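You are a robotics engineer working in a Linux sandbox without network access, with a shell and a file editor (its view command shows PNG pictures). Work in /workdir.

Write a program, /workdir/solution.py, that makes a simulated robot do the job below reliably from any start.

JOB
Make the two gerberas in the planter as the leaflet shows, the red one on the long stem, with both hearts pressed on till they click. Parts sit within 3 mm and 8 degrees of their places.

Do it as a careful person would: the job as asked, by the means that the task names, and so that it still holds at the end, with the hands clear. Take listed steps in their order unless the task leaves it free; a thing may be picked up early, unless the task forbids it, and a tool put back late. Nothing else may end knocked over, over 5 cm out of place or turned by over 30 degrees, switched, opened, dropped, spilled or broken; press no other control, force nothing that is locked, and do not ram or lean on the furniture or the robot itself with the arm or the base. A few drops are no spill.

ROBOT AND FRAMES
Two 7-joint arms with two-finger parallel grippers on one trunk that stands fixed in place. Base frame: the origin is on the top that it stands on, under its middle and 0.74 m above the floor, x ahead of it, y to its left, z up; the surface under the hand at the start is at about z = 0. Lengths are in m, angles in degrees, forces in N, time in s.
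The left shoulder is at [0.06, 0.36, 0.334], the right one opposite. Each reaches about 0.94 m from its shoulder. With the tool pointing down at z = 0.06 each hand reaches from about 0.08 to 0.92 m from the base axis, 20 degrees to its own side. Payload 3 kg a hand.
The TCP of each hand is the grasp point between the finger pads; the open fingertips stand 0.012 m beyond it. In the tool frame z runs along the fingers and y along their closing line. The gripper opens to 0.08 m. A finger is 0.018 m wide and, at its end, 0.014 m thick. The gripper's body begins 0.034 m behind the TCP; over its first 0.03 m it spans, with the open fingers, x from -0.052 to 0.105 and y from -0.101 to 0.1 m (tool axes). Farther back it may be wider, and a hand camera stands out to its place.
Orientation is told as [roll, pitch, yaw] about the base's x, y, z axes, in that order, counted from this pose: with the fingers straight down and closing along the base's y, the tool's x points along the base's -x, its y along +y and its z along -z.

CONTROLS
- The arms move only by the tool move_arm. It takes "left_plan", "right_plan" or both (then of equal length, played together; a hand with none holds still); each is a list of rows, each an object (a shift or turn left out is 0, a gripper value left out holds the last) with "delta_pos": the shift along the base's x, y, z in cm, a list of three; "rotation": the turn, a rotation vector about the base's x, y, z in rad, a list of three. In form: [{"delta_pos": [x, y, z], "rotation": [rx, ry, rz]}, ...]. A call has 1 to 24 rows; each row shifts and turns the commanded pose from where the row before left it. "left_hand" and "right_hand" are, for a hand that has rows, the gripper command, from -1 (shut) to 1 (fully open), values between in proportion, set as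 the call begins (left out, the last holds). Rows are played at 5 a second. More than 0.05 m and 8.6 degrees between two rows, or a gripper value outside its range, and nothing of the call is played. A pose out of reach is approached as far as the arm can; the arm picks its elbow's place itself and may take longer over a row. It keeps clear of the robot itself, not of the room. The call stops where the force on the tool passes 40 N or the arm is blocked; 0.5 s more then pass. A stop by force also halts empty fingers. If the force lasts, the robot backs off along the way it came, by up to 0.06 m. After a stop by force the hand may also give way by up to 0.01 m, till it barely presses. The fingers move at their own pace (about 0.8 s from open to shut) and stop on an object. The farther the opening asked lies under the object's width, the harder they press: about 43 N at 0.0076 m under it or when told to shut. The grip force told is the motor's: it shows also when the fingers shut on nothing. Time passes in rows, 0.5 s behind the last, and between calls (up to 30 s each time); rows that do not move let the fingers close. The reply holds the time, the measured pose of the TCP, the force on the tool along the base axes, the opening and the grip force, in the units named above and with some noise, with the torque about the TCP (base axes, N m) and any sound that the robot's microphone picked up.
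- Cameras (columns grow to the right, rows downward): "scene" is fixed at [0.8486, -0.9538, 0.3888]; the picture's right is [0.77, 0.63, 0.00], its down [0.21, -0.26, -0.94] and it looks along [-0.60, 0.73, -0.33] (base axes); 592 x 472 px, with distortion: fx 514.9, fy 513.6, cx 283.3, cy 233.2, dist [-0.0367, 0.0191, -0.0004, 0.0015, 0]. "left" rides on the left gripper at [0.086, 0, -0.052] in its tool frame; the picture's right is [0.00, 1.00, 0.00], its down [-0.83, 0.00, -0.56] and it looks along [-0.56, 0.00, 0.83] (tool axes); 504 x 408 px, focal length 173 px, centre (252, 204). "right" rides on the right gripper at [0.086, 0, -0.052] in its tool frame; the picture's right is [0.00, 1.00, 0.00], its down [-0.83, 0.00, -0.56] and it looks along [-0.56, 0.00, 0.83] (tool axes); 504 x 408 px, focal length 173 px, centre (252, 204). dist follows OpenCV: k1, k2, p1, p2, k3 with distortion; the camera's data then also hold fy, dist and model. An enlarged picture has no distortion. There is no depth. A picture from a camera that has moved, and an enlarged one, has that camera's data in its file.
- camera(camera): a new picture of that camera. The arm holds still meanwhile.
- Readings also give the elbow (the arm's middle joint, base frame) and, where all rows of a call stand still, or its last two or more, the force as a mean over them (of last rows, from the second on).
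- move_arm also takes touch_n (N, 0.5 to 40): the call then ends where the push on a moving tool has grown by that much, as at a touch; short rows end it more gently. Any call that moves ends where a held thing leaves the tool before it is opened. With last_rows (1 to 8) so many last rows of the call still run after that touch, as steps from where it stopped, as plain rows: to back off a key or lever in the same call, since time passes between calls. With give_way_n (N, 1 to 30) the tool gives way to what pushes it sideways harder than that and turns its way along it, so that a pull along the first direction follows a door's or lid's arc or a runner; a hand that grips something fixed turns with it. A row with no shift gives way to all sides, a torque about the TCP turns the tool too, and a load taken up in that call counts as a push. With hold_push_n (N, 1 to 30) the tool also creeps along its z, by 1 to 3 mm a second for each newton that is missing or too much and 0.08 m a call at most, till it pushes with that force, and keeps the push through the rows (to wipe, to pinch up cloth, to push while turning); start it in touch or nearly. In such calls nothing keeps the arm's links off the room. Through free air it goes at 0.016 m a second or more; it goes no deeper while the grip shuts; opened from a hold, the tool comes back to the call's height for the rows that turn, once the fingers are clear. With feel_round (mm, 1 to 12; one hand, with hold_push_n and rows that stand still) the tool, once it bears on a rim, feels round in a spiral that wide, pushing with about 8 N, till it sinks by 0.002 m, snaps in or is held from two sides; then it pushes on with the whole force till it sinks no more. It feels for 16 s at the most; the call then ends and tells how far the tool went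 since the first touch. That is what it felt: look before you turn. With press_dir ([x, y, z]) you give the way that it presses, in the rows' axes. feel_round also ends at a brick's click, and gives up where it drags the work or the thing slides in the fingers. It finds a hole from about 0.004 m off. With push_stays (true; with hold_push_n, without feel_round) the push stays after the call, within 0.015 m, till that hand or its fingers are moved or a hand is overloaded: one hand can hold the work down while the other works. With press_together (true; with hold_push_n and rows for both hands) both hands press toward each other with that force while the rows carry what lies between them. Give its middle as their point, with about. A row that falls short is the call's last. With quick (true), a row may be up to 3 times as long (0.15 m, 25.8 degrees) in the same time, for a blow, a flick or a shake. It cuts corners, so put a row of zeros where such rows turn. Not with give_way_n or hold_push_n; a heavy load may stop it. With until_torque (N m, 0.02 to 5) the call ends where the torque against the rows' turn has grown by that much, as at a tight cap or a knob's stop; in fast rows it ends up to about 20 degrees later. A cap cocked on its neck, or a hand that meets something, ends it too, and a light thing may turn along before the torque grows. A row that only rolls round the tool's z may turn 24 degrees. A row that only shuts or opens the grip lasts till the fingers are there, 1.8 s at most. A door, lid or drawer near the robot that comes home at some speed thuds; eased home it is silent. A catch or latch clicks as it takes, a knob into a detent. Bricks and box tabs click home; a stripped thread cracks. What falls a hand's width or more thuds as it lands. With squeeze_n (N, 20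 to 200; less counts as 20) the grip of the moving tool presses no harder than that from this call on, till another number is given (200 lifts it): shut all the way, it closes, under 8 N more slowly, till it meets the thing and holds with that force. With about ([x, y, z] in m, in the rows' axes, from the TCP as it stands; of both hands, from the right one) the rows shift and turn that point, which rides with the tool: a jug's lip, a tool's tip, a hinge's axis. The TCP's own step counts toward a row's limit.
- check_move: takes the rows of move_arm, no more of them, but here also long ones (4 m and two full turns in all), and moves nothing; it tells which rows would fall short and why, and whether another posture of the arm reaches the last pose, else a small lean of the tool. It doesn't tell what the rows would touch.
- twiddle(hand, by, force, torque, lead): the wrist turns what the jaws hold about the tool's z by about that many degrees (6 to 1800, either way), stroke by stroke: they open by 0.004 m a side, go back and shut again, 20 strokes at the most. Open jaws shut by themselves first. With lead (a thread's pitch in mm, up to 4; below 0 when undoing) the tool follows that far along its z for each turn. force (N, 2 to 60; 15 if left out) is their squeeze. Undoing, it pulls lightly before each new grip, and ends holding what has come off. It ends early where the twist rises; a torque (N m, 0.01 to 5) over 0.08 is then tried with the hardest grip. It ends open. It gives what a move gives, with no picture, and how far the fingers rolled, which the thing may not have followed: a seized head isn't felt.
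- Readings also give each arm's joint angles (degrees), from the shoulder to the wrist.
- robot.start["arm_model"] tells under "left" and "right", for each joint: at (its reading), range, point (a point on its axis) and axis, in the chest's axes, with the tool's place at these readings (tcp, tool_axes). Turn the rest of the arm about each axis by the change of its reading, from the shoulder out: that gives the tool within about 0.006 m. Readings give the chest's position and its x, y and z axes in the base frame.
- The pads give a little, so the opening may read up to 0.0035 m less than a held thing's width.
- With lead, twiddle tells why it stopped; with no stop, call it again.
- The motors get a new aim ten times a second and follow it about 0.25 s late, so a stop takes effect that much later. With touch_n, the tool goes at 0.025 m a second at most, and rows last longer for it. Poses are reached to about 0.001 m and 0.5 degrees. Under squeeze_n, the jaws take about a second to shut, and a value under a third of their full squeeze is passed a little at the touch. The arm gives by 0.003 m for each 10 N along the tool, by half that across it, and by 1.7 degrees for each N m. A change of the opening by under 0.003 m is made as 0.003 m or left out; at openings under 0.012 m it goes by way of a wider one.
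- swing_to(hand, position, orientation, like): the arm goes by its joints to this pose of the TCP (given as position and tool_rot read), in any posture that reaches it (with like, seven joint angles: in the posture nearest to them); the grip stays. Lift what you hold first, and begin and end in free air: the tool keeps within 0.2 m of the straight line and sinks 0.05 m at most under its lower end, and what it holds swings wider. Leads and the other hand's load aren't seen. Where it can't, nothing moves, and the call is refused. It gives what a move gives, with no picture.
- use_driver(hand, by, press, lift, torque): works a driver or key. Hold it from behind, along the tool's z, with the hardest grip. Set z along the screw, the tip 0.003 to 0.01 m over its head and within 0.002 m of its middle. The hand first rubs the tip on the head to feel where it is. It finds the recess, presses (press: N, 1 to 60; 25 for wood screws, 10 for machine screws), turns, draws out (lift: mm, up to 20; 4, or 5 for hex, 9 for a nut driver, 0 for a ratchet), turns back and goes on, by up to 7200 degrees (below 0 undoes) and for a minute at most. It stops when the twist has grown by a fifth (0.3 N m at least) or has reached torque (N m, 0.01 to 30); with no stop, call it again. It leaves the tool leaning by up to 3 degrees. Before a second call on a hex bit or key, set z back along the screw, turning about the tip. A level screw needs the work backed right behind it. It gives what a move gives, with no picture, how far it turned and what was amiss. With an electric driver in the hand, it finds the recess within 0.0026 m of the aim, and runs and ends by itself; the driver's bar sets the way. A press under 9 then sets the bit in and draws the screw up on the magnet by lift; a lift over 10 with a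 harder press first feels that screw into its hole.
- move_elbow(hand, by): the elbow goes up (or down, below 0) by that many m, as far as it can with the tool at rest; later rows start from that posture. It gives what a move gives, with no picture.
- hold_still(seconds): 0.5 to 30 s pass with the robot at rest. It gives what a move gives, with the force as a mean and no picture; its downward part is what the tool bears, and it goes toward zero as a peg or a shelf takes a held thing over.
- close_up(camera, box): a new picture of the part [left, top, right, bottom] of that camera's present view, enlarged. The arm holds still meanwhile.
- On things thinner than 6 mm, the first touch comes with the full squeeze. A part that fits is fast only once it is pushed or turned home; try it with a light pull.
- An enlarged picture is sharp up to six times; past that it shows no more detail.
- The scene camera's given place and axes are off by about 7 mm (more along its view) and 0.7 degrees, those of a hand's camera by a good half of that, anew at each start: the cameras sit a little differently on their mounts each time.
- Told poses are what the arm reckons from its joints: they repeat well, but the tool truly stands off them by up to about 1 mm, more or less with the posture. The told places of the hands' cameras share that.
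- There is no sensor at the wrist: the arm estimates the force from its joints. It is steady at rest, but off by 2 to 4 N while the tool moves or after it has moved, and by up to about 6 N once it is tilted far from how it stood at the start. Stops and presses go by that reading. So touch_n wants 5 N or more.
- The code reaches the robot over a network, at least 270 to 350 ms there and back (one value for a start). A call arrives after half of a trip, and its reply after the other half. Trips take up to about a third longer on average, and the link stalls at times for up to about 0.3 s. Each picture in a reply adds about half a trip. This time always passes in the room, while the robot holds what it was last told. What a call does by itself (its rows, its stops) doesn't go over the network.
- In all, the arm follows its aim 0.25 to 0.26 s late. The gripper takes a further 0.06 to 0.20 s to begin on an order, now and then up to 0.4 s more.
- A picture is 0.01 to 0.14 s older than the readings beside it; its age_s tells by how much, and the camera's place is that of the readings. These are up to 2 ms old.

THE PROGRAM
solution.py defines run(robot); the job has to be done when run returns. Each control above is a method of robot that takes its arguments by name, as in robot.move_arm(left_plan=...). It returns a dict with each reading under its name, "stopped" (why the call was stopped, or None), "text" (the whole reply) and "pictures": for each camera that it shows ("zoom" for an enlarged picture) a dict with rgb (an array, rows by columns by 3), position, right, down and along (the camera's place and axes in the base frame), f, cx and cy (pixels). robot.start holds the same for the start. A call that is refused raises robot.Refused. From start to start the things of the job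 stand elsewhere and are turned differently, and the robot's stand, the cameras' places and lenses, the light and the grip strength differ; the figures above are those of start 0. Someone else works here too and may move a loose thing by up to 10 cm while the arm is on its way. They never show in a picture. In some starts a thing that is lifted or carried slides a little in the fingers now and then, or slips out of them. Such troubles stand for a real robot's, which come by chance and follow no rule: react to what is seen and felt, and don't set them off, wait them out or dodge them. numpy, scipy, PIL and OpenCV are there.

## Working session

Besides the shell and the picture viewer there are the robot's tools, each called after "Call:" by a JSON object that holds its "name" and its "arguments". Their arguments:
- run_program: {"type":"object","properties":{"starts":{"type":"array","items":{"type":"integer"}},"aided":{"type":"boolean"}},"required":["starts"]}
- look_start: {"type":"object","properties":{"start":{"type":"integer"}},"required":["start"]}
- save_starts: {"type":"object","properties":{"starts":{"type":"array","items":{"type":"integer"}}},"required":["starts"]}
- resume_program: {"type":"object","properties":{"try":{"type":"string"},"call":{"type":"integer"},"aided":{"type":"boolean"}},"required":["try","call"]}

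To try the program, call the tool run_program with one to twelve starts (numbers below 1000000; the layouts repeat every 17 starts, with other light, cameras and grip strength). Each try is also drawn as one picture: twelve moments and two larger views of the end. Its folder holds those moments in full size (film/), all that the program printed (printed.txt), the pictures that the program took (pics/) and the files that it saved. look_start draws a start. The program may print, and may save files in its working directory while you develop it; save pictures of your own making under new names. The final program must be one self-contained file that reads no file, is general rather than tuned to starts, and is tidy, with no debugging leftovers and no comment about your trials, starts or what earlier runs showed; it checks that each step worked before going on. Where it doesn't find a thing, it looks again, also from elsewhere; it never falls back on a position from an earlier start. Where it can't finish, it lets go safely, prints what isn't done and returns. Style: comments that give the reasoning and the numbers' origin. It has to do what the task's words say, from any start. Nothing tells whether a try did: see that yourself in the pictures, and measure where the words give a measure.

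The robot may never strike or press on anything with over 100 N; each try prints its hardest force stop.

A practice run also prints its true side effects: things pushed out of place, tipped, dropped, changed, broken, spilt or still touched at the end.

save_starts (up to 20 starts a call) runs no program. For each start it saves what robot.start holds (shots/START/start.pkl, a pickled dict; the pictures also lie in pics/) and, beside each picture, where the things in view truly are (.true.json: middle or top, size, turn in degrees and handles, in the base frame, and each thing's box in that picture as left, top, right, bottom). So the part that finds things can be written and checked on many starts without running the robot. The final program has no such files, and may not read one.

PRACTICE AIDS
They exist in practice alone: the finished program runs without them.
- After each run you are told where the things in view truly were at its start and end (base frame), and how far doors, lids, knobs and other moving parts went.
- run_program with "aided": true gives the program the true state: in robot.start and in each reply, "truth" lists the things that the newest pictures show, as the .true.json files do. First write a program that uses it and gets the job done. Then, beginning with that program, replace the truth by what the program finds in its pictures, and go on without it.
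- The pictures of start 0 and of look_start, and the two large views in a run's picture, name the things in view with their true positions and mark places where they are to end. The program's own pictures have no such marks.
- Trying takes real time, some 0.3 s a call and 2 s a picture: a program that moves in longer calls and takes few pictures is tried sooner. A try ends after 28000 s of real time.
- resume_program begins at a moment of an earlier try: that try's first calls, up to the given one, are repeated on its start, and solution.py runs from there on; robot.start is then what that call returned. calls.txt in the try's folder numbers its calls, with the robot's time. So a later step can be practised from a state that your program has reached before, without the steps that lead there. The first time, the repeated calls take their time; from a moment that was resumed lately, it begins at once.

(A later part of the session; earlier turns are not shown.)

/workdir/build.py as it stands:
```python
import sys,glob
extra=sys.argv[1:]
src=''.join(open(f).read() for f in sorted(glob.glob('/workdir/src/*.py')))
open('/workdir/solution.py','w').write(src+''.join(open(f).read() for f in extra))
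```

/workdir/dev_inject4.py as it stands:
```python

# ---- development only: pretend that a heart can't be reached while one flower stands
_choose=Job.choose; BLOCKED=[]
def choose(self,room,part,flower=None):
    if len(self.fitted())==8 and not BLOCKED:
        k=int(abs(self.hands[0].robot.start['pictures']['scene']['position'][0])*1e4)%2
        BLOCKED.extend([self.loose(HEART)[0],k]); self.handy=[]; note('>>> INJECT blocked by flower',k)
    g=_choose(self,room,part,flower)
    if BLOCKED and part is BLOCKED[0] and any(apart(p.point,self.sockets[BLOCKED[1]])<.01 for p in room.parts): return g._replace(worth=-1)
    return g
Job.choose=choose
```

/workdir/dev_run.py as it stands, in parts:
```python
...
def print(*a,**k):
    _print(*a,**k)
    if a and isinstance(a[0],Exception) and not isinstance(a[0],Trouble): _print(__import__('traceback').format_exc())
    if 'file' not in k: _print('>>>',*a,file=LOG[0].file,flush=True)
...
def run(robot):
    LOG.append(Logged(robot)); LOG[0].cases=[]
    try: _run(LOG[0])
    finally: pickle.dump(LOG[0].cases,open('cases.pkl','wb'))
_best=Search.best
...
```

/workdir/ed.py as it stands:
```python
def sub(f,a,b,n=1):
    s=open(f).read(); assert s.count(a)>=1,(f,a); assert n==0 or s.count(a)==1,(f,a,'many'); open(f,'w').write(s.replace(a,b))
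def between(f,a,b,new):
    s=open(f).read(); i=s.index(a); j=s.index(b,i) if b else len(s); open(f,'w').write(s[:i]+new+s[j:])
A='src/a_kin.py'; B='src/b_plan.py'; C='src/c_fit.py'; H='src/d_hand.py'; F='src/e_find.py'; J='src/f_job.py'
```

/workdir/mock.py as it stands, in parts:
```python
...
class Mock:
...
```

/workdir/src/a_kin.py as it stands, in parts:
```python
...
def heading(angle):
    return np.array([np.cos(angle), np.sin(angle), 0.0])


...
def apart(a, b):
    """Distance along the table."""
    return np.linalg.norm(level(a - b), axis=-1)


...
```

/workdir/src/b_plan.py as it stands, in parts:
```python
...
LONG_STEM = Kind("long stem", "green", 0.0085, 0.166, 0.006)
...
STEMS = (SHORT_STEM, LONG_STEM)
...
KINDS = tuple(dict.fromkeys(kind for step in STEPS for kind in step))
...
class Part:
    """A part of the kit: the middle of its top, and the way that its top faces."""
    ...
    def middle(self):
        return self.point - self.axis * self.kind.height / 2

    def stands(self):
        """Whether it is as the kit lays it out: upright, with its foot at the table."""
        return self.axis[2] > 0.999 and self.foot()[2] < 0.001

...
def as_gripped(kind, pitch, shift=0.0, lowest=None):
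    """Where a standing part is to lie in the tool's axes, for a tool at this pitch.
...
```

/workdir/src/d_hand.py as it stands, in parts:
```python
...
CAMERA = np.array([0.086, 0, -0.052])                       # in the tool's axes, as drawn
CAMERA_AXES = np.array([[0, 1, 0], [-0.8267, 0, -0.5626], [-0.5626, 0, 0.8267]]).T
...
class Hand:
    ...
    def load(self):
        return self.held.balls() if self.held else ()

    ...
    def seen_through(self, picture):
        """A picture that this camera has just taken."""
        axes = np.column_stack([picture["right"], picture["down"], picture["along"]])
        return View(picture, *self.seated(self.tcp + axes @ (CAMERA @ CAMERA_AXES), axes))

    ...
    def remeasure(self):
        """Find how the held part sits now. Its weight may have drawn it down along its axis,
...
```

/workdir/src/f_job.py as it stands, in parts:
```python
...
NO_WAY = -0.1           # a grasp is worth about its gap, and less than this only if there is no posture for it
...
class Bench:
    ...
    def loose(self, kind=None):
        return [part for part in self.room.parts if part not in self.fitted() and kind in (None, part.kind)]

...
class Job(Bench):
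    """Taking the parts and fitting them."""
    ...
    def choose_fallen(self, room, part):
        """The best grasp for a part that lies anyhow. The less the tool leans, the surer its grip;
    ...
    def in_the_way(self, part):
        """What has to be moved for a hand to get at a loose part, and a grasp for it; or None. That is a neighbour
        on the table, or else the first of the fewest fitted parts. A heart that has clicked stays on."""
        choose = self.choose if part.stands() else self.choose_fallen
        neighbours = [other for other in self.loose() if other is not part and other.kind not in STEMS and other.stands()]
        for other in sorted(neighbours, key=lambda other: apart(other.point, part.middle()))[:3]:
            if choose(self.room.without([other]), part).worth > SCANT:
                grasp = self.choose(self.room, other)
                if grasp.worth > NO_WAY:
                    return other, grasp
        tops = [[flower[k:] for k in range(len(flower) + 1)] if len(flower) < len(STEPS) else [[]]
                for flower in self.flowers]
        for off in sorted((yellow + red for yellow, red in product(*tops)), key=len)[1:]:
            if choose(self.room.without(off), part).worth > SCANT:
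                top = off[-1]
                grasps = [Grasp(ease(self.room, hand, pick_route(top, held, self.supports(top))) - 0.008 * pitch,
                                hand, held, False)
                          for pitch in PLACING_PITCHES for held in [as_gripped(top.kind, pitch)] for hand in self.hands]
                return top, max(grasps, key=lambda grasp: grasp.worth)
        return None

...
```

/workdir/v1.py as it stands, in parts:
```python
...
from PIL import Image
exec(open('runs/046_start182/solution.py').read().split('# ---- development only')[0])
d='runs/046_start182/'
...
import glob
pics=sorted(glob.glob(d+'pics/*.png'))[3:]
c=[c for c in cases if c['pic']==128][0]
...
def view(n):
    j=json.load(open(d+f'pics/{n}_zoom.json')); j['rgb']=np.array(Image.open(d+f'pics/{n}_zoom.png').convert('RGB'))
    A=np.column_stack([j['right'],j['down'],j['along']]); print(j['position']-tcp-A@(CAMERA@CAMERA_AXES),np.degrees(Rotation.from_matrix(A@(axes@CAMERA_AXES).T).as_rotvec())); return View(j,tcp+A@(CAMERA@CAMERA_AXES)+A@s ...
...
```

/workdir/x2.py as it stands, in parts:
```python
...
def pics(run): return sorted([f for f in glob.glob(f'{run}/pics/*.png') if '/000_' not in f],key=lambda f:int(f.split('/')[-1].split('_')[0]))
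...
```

```bash
cd /workdir && mkdir -p old && mv dev_t5.py old/ ; PYTHONPATH=. python3 - <<'E'
from ed import *
sub(J,'''        neighbours = [other for other in self.loose() if other is not part and other.kind not in STEMS and other.stands()]
        for other in sorted(neighbours, key=lambda other: apart(other.point, part.middle()))[:3]:
''','''        others = [other for other in self.loose() if other is not part and other.kind not in STEMS and other.stands()]
        for other in sorted(others, key=lambda other: apart(other.point, part.middle()))[:3]:
''')
E
awk 'length>120' src/*.py; python3 build.py; cat mock.py | cut -c1-200 | head -30
cat > v2.py <<'E'
from mock import *
import json,glob,time
from PIL import Image
d='runs/046_start182/'
cases=pickle.load(open(d+'cases.pkl','rb')); pics=sorted(glob.glob(d+'pics/*.png'))[3:]
c=[c for c in cases if c['pic']==128][0]; j=json.load(open(pics[127].replace('.png','.json')))
A=np.column_stack([j['right'],j['down'],j['along']]); shift=(c['eye']-np.array([0.1409,0.081,0.1141])-A@(CAMERA@CAMERA_AXES))@A; R=A.T@c['axes']
job=Job(Mock(12)); h=job.hands[1]
h.readings.update(right_position=[0.1991,0.2387,0.2686],right_tool_rot=[0,-.2,110]); h.mount=np.r_[shift,Rotation.from_matrix(R).as_rotvec()]
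it=iter((492,493,494))
def look_at(*a):
    n=next(it); j=json.load(open(d+f'pics/{n}_zoom.json')); j['rgb']=np.array(Image.open(d+f'pics/{n}_zoom.png').convert('RGB')); return h.seen_through(j)
h.look_at=look_at; h.held=as_gripped(LONG_STEM,0); h.askew=True
t=time.time(); h.remeasure(); print(h.held.point*1000,np.degrees(h.held.axis),time.time()-t)
h.held=None
s=pickle.load(open(d+'search680.pkl','rb'))['state']; K={k.name:k for k in KINDS}
job=Job(Mock(12)); r=job.room; r.leaflet,r.planter,r.block=s['leaflet'],s['planter'],s['block']; r.parts=[Part(K[n],p,a) for n,p,a in s['parts']]
for p in r.parts: print(p.kind.name,p.point.round(3))
job.flowers[0].extend(p for p in r.parts if p.point[2]>.1)
for yaw in np.radians(np.arange(0,360,30)):
    ax=heading(yaw); p=Part(LONG_STEM,np.array([.482,.183,.007])+.083*ax,ax); r.parts.append(p)
    t=time.time(); g=job.choose_fallen(r,p); w=job.in_the_way(p) if g.worth<NO_WAY else None
    print(round(np.degrees(yaw)),round(g.worth,4),g.held.point.round(3),w and (w[0].kind.name,round(w[1].worth,3)),round(time.time()-t,1)); r.parts.remove(p)
E
python3 v2.py
```

```text
import pickle,time,sys,copy
for f in 'src/a_kin.py src/b_plan.py src/c_fit.py src/d_hand.py src/e_find.py src/e_find_z.py src/f_job.py dev_truth.py'.split(): exec(compile(open(f).read(),f,'exec'))
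from truth import truth
class Mock:
    class Refused(Exception): pass
    def __init__(s,n):
        s.start=pickle.load(open(f'shots/{n}/start.pkl','rb')); s.A={k:Arm(k,s.start) for k in('left','right')}
        s.q={k:np.radians(s.start[k+'_joint angles'])*s.A[k].sign for k in s.A}; s.w={k:.08 for k in s.A}; s.n=0; s.swings=0
    def reply(s):
        s.n+=1; r={'stopped':None,'text':''}
        for k,a in s.A.items():
            p,R=a.frames(s.q[k])[6]; r[k+'_position']=p.tolist(); r[k+'_tool_rot']=Rotation.from_matrix(R@TOOL_DOWN).as_euler('xyz',degrees=True).tolist()
            r[k+'_joint angles']=np.degrees(s.q[k]*a.sign).tolist(); r[k+'_width']=s.w[k]
        return r
    def swing_to(s,hand,position,orientation,like): s.swings+=1; s.q[hand]=np.radians(like)*s.A[hand].sign; return s.reply()
    def check_move(s,**k): return {'stopped':None}
    def move_arm(s,touch_n=None,**k):
        for n,a in s.A.items():
            if n+'_hand' in k: s.w[n]=(k[n+'_hand']+1)*.04
            if n+'_plan' in k:
                p,R=a.frames(s.q[n])[6]
                for row in k[n+'_plan']:
                    p=p+np.array(row.get('delta_pos',[0,0,0]))/100; R=Rotation.from_rotvec(row.get('rotation',[0,0,0])).as_matrix()@R
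                if k[n+'_plan']!=[{}]:
                    s.q[n]=track(a,s.q[n],p,R)
        return s.reply()
def jac(arm,q):
    F=arm.frames(q); p=F[6][0]; J=np.zeros((6,7))
    for k,(o,r) in enumerate(F):
        ax=r[:,1] if k%2 else r[:,2]
[-0.06866702  0.6816109  -3.93393076] [ -1.00229905   0.1147532  -57.28689709] 0.607518196105957
short stem [0.314 0.226 0.152]
sepal ring [0.314 0.226 0.122]
large yellow ring [0.314 0.225 0.133]
small yellow ring [0.314 0.226 0.144]
sepal ring [0.242 0.12  0.011]
large red ring [0.446 0.325 0.011]
small red ring [ 0.242 -0.016  0.011]
heart [0.483 0.203 0.014]
heart [0.142 0.081 0.014]
0 0.0065 [0.116 0.    0.007] None 0.1
30 0.008 [-0.116  0.     0.007] None 0.1
60 0.008 [-0.116  0.     0.007] None 0.1
90 0.008 [-0.116  0.     0.007] None 0.1
120 0.008 [-0.116  0.     0.007] None 0.1
150 0.008 [-0.116  0.     0.007] None 0.1
180 0.0065 [-0.116  0.     0.007] None 0.1
210 0.006 [-0.149  0.     0.007] None 0.1
240 0.006 [-0.149  0.     0.007] None 0.1
270 0.006 [-0.149  0.     0.007] None 0.1
300 -1.0 [-0.083  0.     0.007] ('heart', np.float64(0.007)) 8.8
330 0.0045 [0.149 0.    0.007] None 0.1
```

```bash
cd /workdir && cat dev_inject.py | cut -c1-220; python3 build.py dev_truth.py dev_log.py dev_run.py dev_inject4.py; python3 -m pyflakes solution.py 2>/dev/null | head -5
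```

```text
# ---- development only: let parts fall on purpose
RNG=[None]; BUDGET={}
_call=Hand.call
def call(self,control,**k):
    if RNG[0] is None: RNG[0]=np.random.default_rng(int(abs(self.robot.start['pictures']['scene']['position'][0])*1e6)+SEED)
    who=sys._getframe(1).f_code.co_name; up=[f.name for f in __import__('traceback').extract_stack()]
    if self.held and 'place' in up and who in('swing','go') and 'lower' not in up and self.carried().foot()[2]>.09:
        kind=self.held.kind; n=BUDGET.get(kind,0)
        if n<(2 if kind in(SEPAL,HEART) else 1) and RNG[0].random()<(P_STEM if kind in STEMS else P_DROP):
            BUDGET[kind]=n+1; d=(np.array(k['position'])-self.tcp) if 'position' in k else np.zeros(3); d=d*min(1,.06/max(np.linalg.norm(d),1e-6))
            note('>>> INJECT',kind.name,self.tcp.round(3),'from socket %.3f'%min(apart(self.tcp,s) for s in JOB[0].sockets))
            _call(self,'move_arm',**self.rows(d,step=.02),**{self.name+'_hand':(self.held.width+.01)/.04-1}); self.grip(0)
    return _call(self,control,**k)
Hand.call=call
JOB=[]; _work=Job.work
def work(self): JOB.append(self); _work(self)
Job.work=work
SEED,P_DROP,P_STEM=0,.3,.05
```

Call:
{"name": "run_program", "arguments": {"starts": [182,185]}}

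```text
start 182: the program ran to its end; ended at 1024 s after 638 calls; force stops 0; side effects: none; picture: runs/047_start182/film.png
truly, at the start (base frame, m): stick planter middle [0.257, 0.232, 0.026], turned -7.0 degrees; long green stem middle [0.475, 0.077, 0.083], turned -61.0 degrees; green sepal ring middle [0.66, 0.385, 0.006], turned -51.0 degrees; large red petal ring middle [0.432, 0.302, 0.006], turned -59.0 degrees; small red petal ring middle [0.068, -0.095, 0.006], turned -115.0 degrees; short green stem middle [0.388, 0.028, 0.066], turned -61.0 degrees; green sepal ring middle [0.084, 0.144, 0.006], turned -155.0 degrees; large yellow petal ring middle [0.273, -0.023, 0.006], turned -122.0 degrees; small yellow petal ring middle [0.571, 0.267, 0.006], turned -120.0 degrees; brown flower heart middle [0.493, 0.187, 0.007], turned -145.0 degrees; brown flower heart middle [0.139, 0.083, 0.007], turned -12.0 degrees; leaflet middle [0.597, -0.041, 0.133], turned -133.0 degrees; stem block middle [0.432, 0.053, 0.015], turned -151.0 degrees
truly, at the end (base frame, m): stick planter middle [0.238, 0.181, 0.026], turned -5.0 degrees; long green stem middle [0.181, 0.186, 0.103], turned 5.0 degrees; green sepal ring middle [0.181, 0.186, 0.151], turned -91.0 degrees; large red petal ring middle [0.181, 0.187, 0.162], turned -49.0 degrees; small red petal ring middle [0.181, 0.187, 0.173], turned -118.0 degrees; short green stem middle [0.296, 0.176, 0.086], turned -45.0 degrees; green sepal ring middle [0.296, 0.176, 0.116], turned 9.0 degrees; large yellow petal ring middle [0.296, 0.176, 0.127], turned -137.0 degrees; small yellow petal ring middle [0.296, 0.176, 0.138], turned 79.0 degrees; brown flower heart middle [0.296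, 0.176, 0.151], turned -130.0 degrees; brown flower heart middle [0.181, 0.187, 0.186], turned 7.0 degrees
the socket is not where it was
Both gerberas are made.

start 185: the program ran to its end; ended at 1064 s after 661 calls; force stops 0; side effects: none; picture: runs/047_start185/film.png
truly, at the start (base frame, m): stick planter middle [0.237, -0.229, 0.026], turned 56.0 degrees; long green stem middle [0.382, -0.03, 0.083], turned 22.0 degrees; green sepal ring middle [0.104, -0.133, 0.006], turned -164.0 degrees; large red petal ring middle [0.228, 0.045, 0.006], turned -57.0 degrees; small red petal ring middle [0.411, -0.342, 0.006], turned -141.0 degrees; short green stem middle [0.419, -0.123, 0.066], turned 22.0 degrees; green sepal ring middle [0.408, -0.481, 0.006], turned 47.0 degrees; large yellow petal ring middle [0.564, -0.205, 0.006], turned -101.0 degrees; small yellow petal ring middle [0.093, 0.103, 0.006], turned -38.0 degrees; brown flower heart middle [0.156, -0.009, 0.007], turned -106.0 degrees; brown flower heart middle [0.536, -0.528, 0.007], turned 20.0 degrees; leaflet middle [0.598, 0.021, 0.133], turned -44.0 degrees; stem block middle [0.4, -0.077, 0.015], turned -68.0 degrees; pen pot middle [0.981, -0.288, 0.049], turned -31.0 degrees
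truly, at the end (base frame, m): stick planter middle [0.237, -0.229, 0.026], turned 56.0 degrees; long green stem middle [0.269, -0.182, 0.103], turned 12.0 degrees; green sepal ring middle [0.204, -0.277, 0.116], turned -70.0 degrees; large red petal ring middle [0.269, -0.181, 0.162], turned -106.0 degrees; small red petal ring middle [0.27, -0.182, 0.173], turned -70.0 degrees; short green stem middle [0.204, -0.277, 0.086], turned -133.0 degrees; green sepal ring middle [0.269, -0.181, 0.151], turned 38.0 degrees; large yellow petal ring middle [0.204, -0.277, 0.127], turned -59.0 degrees; small yellow petal ring middle [0.204, -0.277, 0.138], turned 119.0 degrees; brown flower heart middle [0.204, -0.277, 0.151], turned -65.0 degrees; brown flower heart middle [0.269, -0.181, 0.186], turned 81.0 degrees
Both gerberas are made.
```

```bash
cd /workdir && for s in 182 185; do echo == $s; grep -h "^PICK\|^SHORT\|^>>>\|^SLIDE.* [0-9][0-9]\.[0-9]\]" runs/047_start$s/log.txt | cut -c1-110 | sed -n '15,60p'; done
```

```text
== 182
SHORT small yellow ring 0.1 calls 7 off [-0.2 -0.1]
PICK small red ring [ 0.069 -0.098  0.011] left worth 0.015 pitch 0.50 True tilt 0
SHORT small red ring 0.8 calls 5 off [ 0.7 -0.7]
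>>> INJECT blocked by flower 1
PICK small red ring [0.18  0.187 0.177] right worth 0.020 pitch 0.00 False tilt 0
PICK large red ring [0.181 0.186 0.166] right worth 0.020 pitch 0.00 False tilt 0
PICK sepal ring [0.18  0.186 0.155] right worth 0.020 pitch 0.00 False tilt 0
PICK long stem [0.18  0.187 0.185] right worth 0.020 pitch 0.00 False tilt 0
SHORT long stem 0.2 calls 8 off [1.3 0.1]
PICK heart [0.139 0.078 0.014] right worth 0.020 pitch 0.00 False tilt 0
PICK long stem [0.475 0.077 0.166] right worth 0.020 pitch 0.00 True tilt 0
SHORT long stem 1.1 calls 6 off [ 0.8 -0.2]
PICK sepal ring [0.446 0.291 0.011] right worth 0.020 pitch 0.00 True tilt 0
SHORT sepal ring 0.2 calls 7 off [0.7 0.9]
PICK large red ring [ 0.242 -0.049  0.011] right worth 0.020 pitch 0.00 True tilt 0
SHORT large red ring 0.3 calls 4 off [0.3 0.8]
PICK small red ring [0.31  0.324 0.011] right worth 0.020 pitch 0.00 True tilt 0
SHORT small red ring -0.7 calls 5 off [0.4 0.7]
PICK heart [0.496 0.184 0.014] right worth 0.020 pitch 0.00 True tilt 0
SHORT heart 2.1 calls 4 off [0.  0.8]
PICK heart [0.174 0.053 0.014] right worth 0.020 pitch 0.00 True tilt 0
SHORT heart 1.8 calls 5 off [-0.2  0.2]
>>> Both gerberas are made.
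== 185
SHORT small yellow ring -0.2 calls 4 off [-0.  -0.5]
PICK small red ring [ 0.411 -0.343  0.011] left worth 0.020 pitch 0.00 True tilt 0
SHORT small red ring 0.5 calls 4 off [ 1.2 -0.4]
>>> INJECT blocked by flower 1
PICK small red ring [ 0.269 -0.181  0.178] left worth 0.020 pitch 0.00 False tilt 0
PICK large red ring [ 0.269 -0.182  0.167] left worth 0.020 pitch 0.00 False tilt 0
PICK sepal ring [ 0.27  -0.181  0.156] left worth 0.020 pitch 0.00 False tilt 0
PICK long stem [ 0.269 -0.181  0.186] left worth 0.020 pitch 0.00 False tilt 0
SHORT long stem -0.3 calls 8 off [-0.   0.5]
PICK heart [ 0.156 -0.012  0.014] left worth 0.020 pitch 0.00 False tilt 0
PICK long stem [ 0.382 -0.03   0.166] left worth 0.020 pitch 0.00 True tilt 0
SHORT long stem 0.0 calls 7 off [0.2 0.4]
PICK sepal ring [0.242 0.052 0.011] left worth 0.020 pitch 0.00 True tilt 0
SHORT sepal ring 0.3 calls 4 off [ 0.4 -1.3]
PICK large red ring [ 0.514 -0.255  0.011] left worth 0.020 pitch 0.00 True tilt 0
SHORT large red ring -0.1 calls 4 off [-0.3 -0.6]
PICK small red ring [ 0.378 -0.323  0.011] left worth 0.020 pitch 0.00 True tilt 0
SHORT small red ring -0.1 calls 7 off [-0.  -1.2]
PICK heart [ 0.174 -0.084  0.014] left worth 0.020 pitch 0.00 True tilt 0
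SHORT heart 1.7 calls 7 off [-0.5 -1.2]
PICK heart [ 0.536 -0.53   0.014] right worth 0.018 pitch 0.25 True tilt 0
SHORT heart 1.3 calls 5 off [0.1 0.5]
>>> Both gerberas are made.
```

```bash
cd /workdir && cat > dev_inject5.py <<'E'

# ---- development only: stems always fall once, and are taken off their middle
P_DROP,P_STEM=0,.6
_shaft=by_the_shaft
def by_the_shaft(kind,pitch,share): return _shaft(kind,pitch,{0.5:0.9,0.7:0.7,0.9:0.5}[share])
E
python3 build.py dev_truth.py dev_log.py dev_run.py dev_inject.py dev_inject5.py
```

```text
(no output)
```

Call:
{"name": "run_program", "arguments": {"starts": [186,187,188,189]}}

```text
start 186: the program ran to its end; ended at 655 s after 417 calls; force stops 0; side effects: none; picture: runs/048_start186/film.png
truly, at the start (base frame, m): stick planter middle [0.281, 0.282, 0.026], turned 141.0 degrees; long green stem middle [0.398, 0.118, 0.083], turned -45.0 degrees; green sepal ring middle [0.166, 0.209, 0.006], turned 74.0 degrees; large red petal ring middle [0.379, 0.356, 0.006], turned 54.0 degrees; small red petal ring middle [0.201, -0.199, 0.006], turned -91.0 degrees; short green stem middle [0.327, 0.047, 0.066], turned -45.0 degrees; green sepal ring middle [0.06, 0.149, 0.006], turned -134.0 degrees; large yellow petal ring middle [0.17, 0.037, 0.006], turned 44.0 degrees; small yellow petal ring middle [0.54, 0.311, 0.006], turned 87.0 degrees; brown flower heart middle [0.447, 0.251, 0.007], turned -11.0 degrees; brown flower heart middle [0.091, -0.064, 0.007], turned 136.0 degrees; leaflet middle [0.59, 0.002, 0.133], turned -141.0 degrees; stem block middle [0.362, 0.083, 0.015], turned -135.0 degrees
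truly, at the end (base frame, m): stick planter middle [0.281, 0.282, 0.026], turned 141.0 degrees; long green stem middle [0.379, 0.157, 0.007], turned 137.0 degrees; green sepal ring middle [0.166, 0.209, 0.006], turned 74.0 degrees; large red petal ring middle [0.379, 0.356, 0.006], turned 54.0 degrees; small red petal ring middle [0.201, -0.199, 0.006], turned -91.0 degrees; short green stem middle [0.326, 0.245, 0.086], turned 111.0 degrees; green sepal ring middle [0.06, 0.149, 0.006], turned -134.0 degrees; large yellow petal ring middle [0.17, 0.037, 0.006], turned 44.0 degrees; small yellow petal ring middle [0.54, 0.311, 0.006], turned 87.0 degrees; brown flower heart middle [0.447, 0.251, 0.007], turned -11.0 degrees; brown flower heart middle [0.091, -0.064, 0.007], turned 136.0 degrees
the short stem has slipped out of the fingers
the long stem has slipped out of the fingers
the long stem lies where no hand can take it
the long stem lies where no hand can take it
the long stem lies where no hand can take it
the long stem could not be fitted
Not done: the yellow flower lacks its sepal ring, large yellow ring, small yellow ring, heart; the red flower lacks its long stem, sepal ring, large red ring, small red ring, heart

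start 187: the program ran to its end; ended at 946 s after 592 calls; force stops 0; side effects: none; picture: runs/048_start187/film.png
truly, at the start (base frame, m): stick planter middle [0.245, -0.263, 0.026], turned 68.0 degrees; long green stem middle [0.341, -0.1, 0.083], turned 53.0 degrees; green sepal ring middle [0.082, -0.2, 0.006], turned 174.0 degrees; large red petal ring middle [0.246, -0.012, 0.006], turned 173.0 degrees; small red petal ring middle [0.345, -0.389, 0.006], turned -42.0 degrees; short green stem middle [0.421, -0.161, 0.066], turned 53.0 degrees; green sepal ring middle [0.535, -0.541, 0.006], turned 144.0 degrees; large yellow petal ring middle [0.505, -0.276, 0.006], turned 121.0 degrees; small yellow petal ring middle [0.098, 0.068, 0.006], turned 41.0 degrees; brown flower heart middle [0.249, 0.127, 0.007], turned 31.0 degrees; brown flower heart middle [0.577, -0.195, 0.007], turned -92.0 degrees; leaflet middle [0.616, -0.026, 0.133], turned -45.0 degrees; stem block middle [0.381, -0.131, 0.015], turned -37.0 degrees
truly, at the end (base frame, m): stick planter middle [0.245, -0.263, 0.026], turned 68.0 degrees; long green stem middle [0.267, -0.209, 0.103], turned 72.0 degrees; green sepal ring middle [0.223, -0.316, 0.116], turned 104.0 degrees; large red petal ring middle [0.267, -0.209, 0.162], turned 163.0 degrees; small red petal ring middle [0.267, -0.209, 0.173], turned -16.0 degrees; short green stem middle [0.223, -0.316, 0.086], turned 69.0 degrees; green sepal ring middle [0.267, -0.209, 0.151], turned -156.0 degrees; large yellow petal ring middle [0.223, -0.316, 0.127], turned -36.0 degrees; small yellow petal ring middle [0.223, -0.317, 0.138], turned -43.0 degrees; brown flower heart middle [0.267, -0.209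, 0.186], turned 4.0 degrees; brown flower heart middle [0.223, -0.316, 0.151], turned 98.0 degrees
the short stem has slipped out of the fingers
the long stem has slipped out of the fingers
the long stem is not on its seat
Both gerberas are made.

start 188: the program ran to its end; ended at 600 s after 358 calls; force stops 0; side effects: none; picture: runs/048_start188/film.png
truly, at the start (base frame, m): stick planter middle [0.274, -0.184, 0.026], turned 42.0 degrees; green sepal ring middle [0.059, -0.176, 0.006], turned -52.0 degrees; large red petal ring middle [0.204, -0.013, 0.006], turned -97.0 degrees; small red petal ring middle [0.525, -0.165, 0.006], turned -43.0 degrees; short green stem middle [0.438, -0.12, 0.066], turned 45.0 degrees; green sepal ring middle [0.316, -0.346, 0.006], turned 84.0 degrees; large yellow petal ring middle [0.508, -0.299, 0.006], turned 127.0 degrees; small yellow petal ring middle [0.199, 0.157, 0.006], turned -64.0 degrees; brown flower heart middle [0.09, -0.057, 0.007], turned -49.0 degrees; brown flower heart middle [0.411, -0.374, 0.007], turned -77.0 degrees; leaflet middle [0.628, -0.032, 0.133], turned -41.0 degrees; stem block middle [0.403, -0.085, 0.015], turned -45.0 degrees
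truly, at the end (base frame, m): stick planter middle [0.274, -0.184, 0.026], turned 42.0 degrees; long green stem middle [0.368, -0.049, 0.083], turned 45.0 degrees; green sepal ring middle [0.059, -0.176, 0.006], turned -52.0 degrees; large red petal ring middle [0.204, -0.013, 0.006], turned -97.0 degrees; small red petal ring middle [0.525, -0.165, 0.006], turned -43.0 degrees; short green stem middle [0.467, -0.096, 0.032], turned 153.0 degrees; green sepal ring middle [0.316, -0.346, 0.006], turned 84.0 degrees; large yellow petal ring middle [0.508, -0.299, 0.006], turned 127.0 degrees; small yellow petal ring middle [0.199, 0.157, 0.006], turned -64.0 degrees; brown flower heart middle [0.09, -0.057, 0.007], turned -49.0 degrees; brown flower heart middle [0.411, -0.374, 0.007], turned -77.0 degrees
the short stem has slipped out of the fingers
the short stem is not where it was
the short stem is not where it was
the short stem is not where it was
the short stem is not where it was
the short stem is not where it was
the short stem is not where it was
the short stem is not where it was
the short stem is not where it was
the short stem is not where it was
the short stem is not where it was
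the short stem is not where it was
the short stem could not be fitted
Not done: the yellow flower lacks its short stem, sepal ring, large yellow ring, small yellow ring, heart; the red flower lacks its long stem, sepal ring, large red ring, small red ring, heart

start 189: the program ran to its end; ended at 1366 s after 742 calls; force stops 0; side effects: none; picture: runs/048_start189/film.png
truly, at the start (base frame, m): stick planter middle [0.337, 0.206, 0.026], turned -145.0 degrees; long green stem middle [0.409, 0.134, 0.083], turned -45.0 degrees; green sepal ring middle [0.48, 0.381, 0.006], turned -70.0 degrees; large red petal ring middle [0.185, 0.287, 0.006], turned 88.0 degrees; small red petal ring middle [0.313, -0.167, 0.006], turned -173.0 degrees; short green stem middle [0.338, 0.063, 0.066], turned -45.0 degrees; green sepal ring middle [0.175, 0.116, 0.006], turned 123.0 degrees; large yellow petal ring middle [0.277, -0.02, 0.006], turned -144.0 degrees; small yellow petal ring middle [0.588, 0.249, 0.006], turned 134.0 degrees; brown flower heart middle [0.443, 0.073, 0.007], turned 144.0 degrees; brown flower heart middle [0.105, 0.062, 0.007], turned 60.0 degrees; leaflet middle [0.582, -0.028, 0.133], turned -135.0 degrees; stem block middle [0.373, 0.099, 0.015], turned -135.0 degrees
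truly, at the end (base frame, m): stick planter middle [0.337, 0.206, 0.026], turned -145.0 degrees; long green stem middle [0.384, 0.24, 0.103], turned -106.0 degrees; green sepal ring middle [0.384, 0.24, 0.151], turned -79.0 degrees; large red petal ring middle [0.384, 0.24, 0.162], turned 179.0 degrees; small red petal ring middle [0.384, 0.239, 0.173], turned -130.0 degrees; short green stem middle [0.289, 0.173, 0.086], turned 9.0 degrees; green sepal ring middle [0.29, 0.173, 0.116], turned 118.0 degrees; large yellow petal ring middle [0.289, 0.172, 0.127], turned -169.0 degrees; small yellow petal ring middle [0.289, 0.172, 0.138], turned -91.0 degrees; brown flower heart middle [0.289, 0.173, 0.151], turned -176.0 degrees; brown flower heart middle [0.384, 0.239, 0.186], turned 50.0 degrees
the short stem has slipped out of the fingers
the short stem is not on its seat
the short stem has swung in the fingers
the short stem has swung in the fingers
the short stem has swung in the fingers
the long stem has slipped out of the fingers
the long stem is not on its seat
Both gerberas are made.
```

```bash
cd /workdir && for s in 186 188 189; do echo == $s; grep -h "^PICK\|^SHORT\|^>>>\|^SLIDE\|^READ" runs/048_start$s/log.txt | cut -c1-150 | head -24; done; echo; grep -c "stem has slipped" runs/0[23]*/printed.txt runs/04[0-4]*/printed.txt | grep -v ":0"
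```

```text
== 186
READ True [('short ste', 0.318, 0.043), ('long stem', 0.389, 0.112), ('sepal rin', 0.157, 0.205), ('sepal rin', 0.052, 0.145), ('large yel', 0.162, 0.
READ True [('short ste', 0.327, 0.047), ('long stem', 0.397, 0.118), ('sepal rin', 0.166, 0.209), ('sepal rin', 0.061, 0.149), ('large yel', 0.171, 0.
PICK short stem [0.327 0.047 0.131] right worth 0.020 pitch 0.00 True tilt 0
SLIDE [ 0.  -0.2  1.7] [-0.6 -0.1  0. ]
>>> INJECT short stem [0.326 0.047 0.214] from socket 0.197
>>> the short stem has slipped out of the fingers
READ False [('long stem', 0.397, 0.118), ('sepal rin', 0.166, 0.209), ('sepal rin', 0.061, 0.149), ('large yel', 0.171, 0.037), ('large red', 0.381, 0
READ False [('long stem', 0.397, 0.118), ('sepal rin', 0.166, 0.209), ('sepal rin', 0.061, 0.149), ('large yel', 0.171, 0.037), ('large red', 0.381, 0
READ False [('long stem', 0.397, 0.118), ('sepal rin', 0.166, 0.209), ('sepal rin', 0.061, 0.149), ('large yel', 0.171, 0.037), ('large red', 0.381, 0
>>> SEARCH short stem [0.236 0.133 0.01 ] score 1.83 [0.233 0.135 0.007] tilt 87 pics 79
PICK short stem [0.196 0.19  0.01 ] right worth 0.004 pitch -1.57 False tilt 87
SLIDE [-0.   0.1  2. ] [-0.2 -0.   0. ]
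SLIDE [-0.  0. -0.] [-0.1  0.1  0. ]
SHORT short stem -0.4 calls 6 off [ 0.2 -0.4]
PICK short stem [0.327 0.047 0.131] right worth 0.019 pitch 0.00 True tilt 0
SLIDE [ 0.  -0.6 -0.3] [-0.2 -0.   0. ]
SLIDE [0.  0.  0.1] [ 0.1 -0.  -0. ]
SHORT short stem -0.7 calls 7 off [0.3 0.2]
PICK long stem [0.397 0.118 0.166] right worth 0.020 pitch 0.00 True tilt 0
SLIDE [-0.   0.4  0.1] [ 0.1 -0.2  0. ]
>>> INJECT long stem [0.406 0.237 0.338] from socket 0.081
>>> the long stem has slipped out of the fingers
READ False [('sepal rin', 0.166, 0.209), ('sepal rin', 0.061, 0.149), ('large yel', 0.171, 0.037), ('large red', 0.381, 0.356), ('small yel', 0.54, 0.
READ False [('sepal rin', 0.166, 0.209), ('sepal rin', 0.061, 0.149), ('large yel', 0.171, 0.037), ('large red', 0.381, 0.356), ('small yel', 0.54, 0.
== 188
READ True [('short ste', 0.434, -0.115), ('long stem', 0.365, -0.044), ('sepal rin', 0.057, -0.171), ('sepal rin', 0.313, -0.34), ('large yel', 0.505,
READ True [('short ste', 0.438, -0.118), ('long stem', 0.368, -0.047), ('sepal rin', 0.06, -0.177), ('sepal rin', 0.318, -0.345), ('large yel', 0.509,
PICK short stem [ 0.438 -0.118  0.131] left worth 0.019 pitch 0.00 True tilt 0
SLIDE [ 0.  -0.  -0.4] [-0.  -0.1 -0. ]
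>>> INJECT short stem [ 0.439 -0.12   0.212] from socket 0.124
>>> the short stem has slipped out of the fingers
READ True [('short ste', 0.436, -0.118), ('long stem', 0.368, -0.047), ('sepal rin', 0.06, -0.177), ('sepal rin', 0.318, -0.345), ('large yel', 0.509,
PICK short stem [ 0.436 -0.118  0.131] left worth 0.019 pitch 0.00 True tilt 0
>>> the short stem is not where it was
READ True [('short ste', 0.436, -0.118), ('long stem', 0.368, -0.047), ('sepal rin', 0.06, -0.177), ('sepal rin', 0.318, -0.345), ('large yel', 0.509,
PICK short stem [ 0.436 -0.118  0.131] left worth 0.019 pitch 0.00 True tilt 0
>>> the short stem is not where it was
READ True [('short ste', 0.436, -0.118), ('long stem', 0.368, -0.047), ('sepal rin', 0.06, -0.177), ('sepal rin', 0.318, -0.345), ('large yel', 0.509,
PICK short stem [ 0.436 -0.118  0.131] left worth 0.019 pitch 0.00 True tilt 0
>>> the short stem is not where it was
READ True [('short ste', 0.442, -0.114), ('long stem', 0.368, -0.047), ('sepal rin', 0.06, -0.177), ('sepal rin', 0.318, -0.345), ('large yel', 0.509,
PICK short stem [ 0.442 -0.114  0.131] left worth 0.019 pitch 0.00 True tilt 0
>>> the short stem is not where it was
READ True [('short ste', 0.442, -0.114), ('long stem', 0.368, -0.047), ('sepal rin', 0.06, -0.177), ('sepal rin', 0.318, -0.345), ('large yel', 0.509,
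PICK short stem [ 0.442 -0.114  0.131] left worth 0.019 pitch 0.00 True tilt 0
>>> the short stem is not where it was
READ True [('short ste', 0.437, -0.117), ('long stem', 0.368, -0.047), ('sepal rin', 0.06, -0.177), ('sepal rin', 0.318, -0.345), ('large yel', 0.509,
PICK short stem [ 0.437 -0.117  0.131] left worth 0.018 pitch 0.25 True tilt 0
>>> the short stem is not where it was
== 189
READ True [('short ste', 0.332, 0.062), ('long stem', 0.402, 0.134), ('sepal rin', 0.17, 0.116), ('sepal rin', 0.474, 0.378), ('large yel', 0.27, -0.0
READ True [('short ste', 0.338, 0.063), ('long stem', 0.408, 0.134), ('sepal rin', 0.176, 0.116), ('sepal rin', 0.48, 0.38), ('large yel', 0.276, -0.0
PICK short stem [0.338 0.063 0.131] right worth 0.020 pitch 0.00 True tilt 0
SLIDE [ 0.   0.6 -0.1] [ 0.2 -0.   0. ]
>>> INJECT short stem [0.338 0.062 0.212] from socket 0.119
>>> the short stem has slipped out of the fingers
>>> the short stem is not on its seat
READ False [('long stem', 0.408, 0.134), ('sepal rin', 0.176, 0.116), ('sepal rin', 0.48, 0.38), ('large yel', 0.276, -0.02), ('large red', 0.186, 0.2
READ False [('long stem', 0.408, 0.134), ('sepal rin', 0.176, 0.116), ('sepal rin', 0.48, 0.38), ('large yel', 0.276, -0.02), ('large red', 0.186, 0.2
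READ False [('long stem', 0.408, 0.134), ('sepal rin', 0.176, 0.116), ('sepal rin', 0.48, 0.38), ('large yel', 0.276, -0.02), ('large red', 0.186, 0.2
>>> SEARCH short stem [0.361 0.147 0.01 ] score 1.04 [0.352 0.153 0.055] tilt 70 pics 84
>>> SEARCH short stem [0.352 0.153 0.055] score 1.41 [0.352 0.155 0.053] tilt 73 pics 87
PICK short stem [0.341 0.216 0.072] left worth 0.005 pitch -2.05 False tilt 73
SLIDE [ 0.2  0.1 -0.4] [0.3 0.1 0. ]
SLIDE [ 1.3 -0.1 -0.3] [ 3.8 -0.2  0.1]
>>> the short stem has swung in the fingers
SLIDE [ 1.4 -0.1 -0.5] [ 4.  -0.   0.4]
>>> the short stem has swung in the fingers
SLIDE [-2.5  0.1  0.7] [-7.7  0.2 -0.6]
>>> the short stem has swung in the fingers
SLIDE [ 0.   0.2 -0.1] [0.1 0.2 0. ]
SHORT short stem 1.6 calls 7 off [0.3 0.4]
PICK long stem [0.408 0.134 0.166] right worth 0.020 pitch 0.00 True tilt 0
SLIDE [0.  0.2 0.4] [0.4 0.2 0. ]

runs/032_start39/printed.txt:1
runs/035_start121/printed.txt:1
runs/035_start130/printed.txt:2
```

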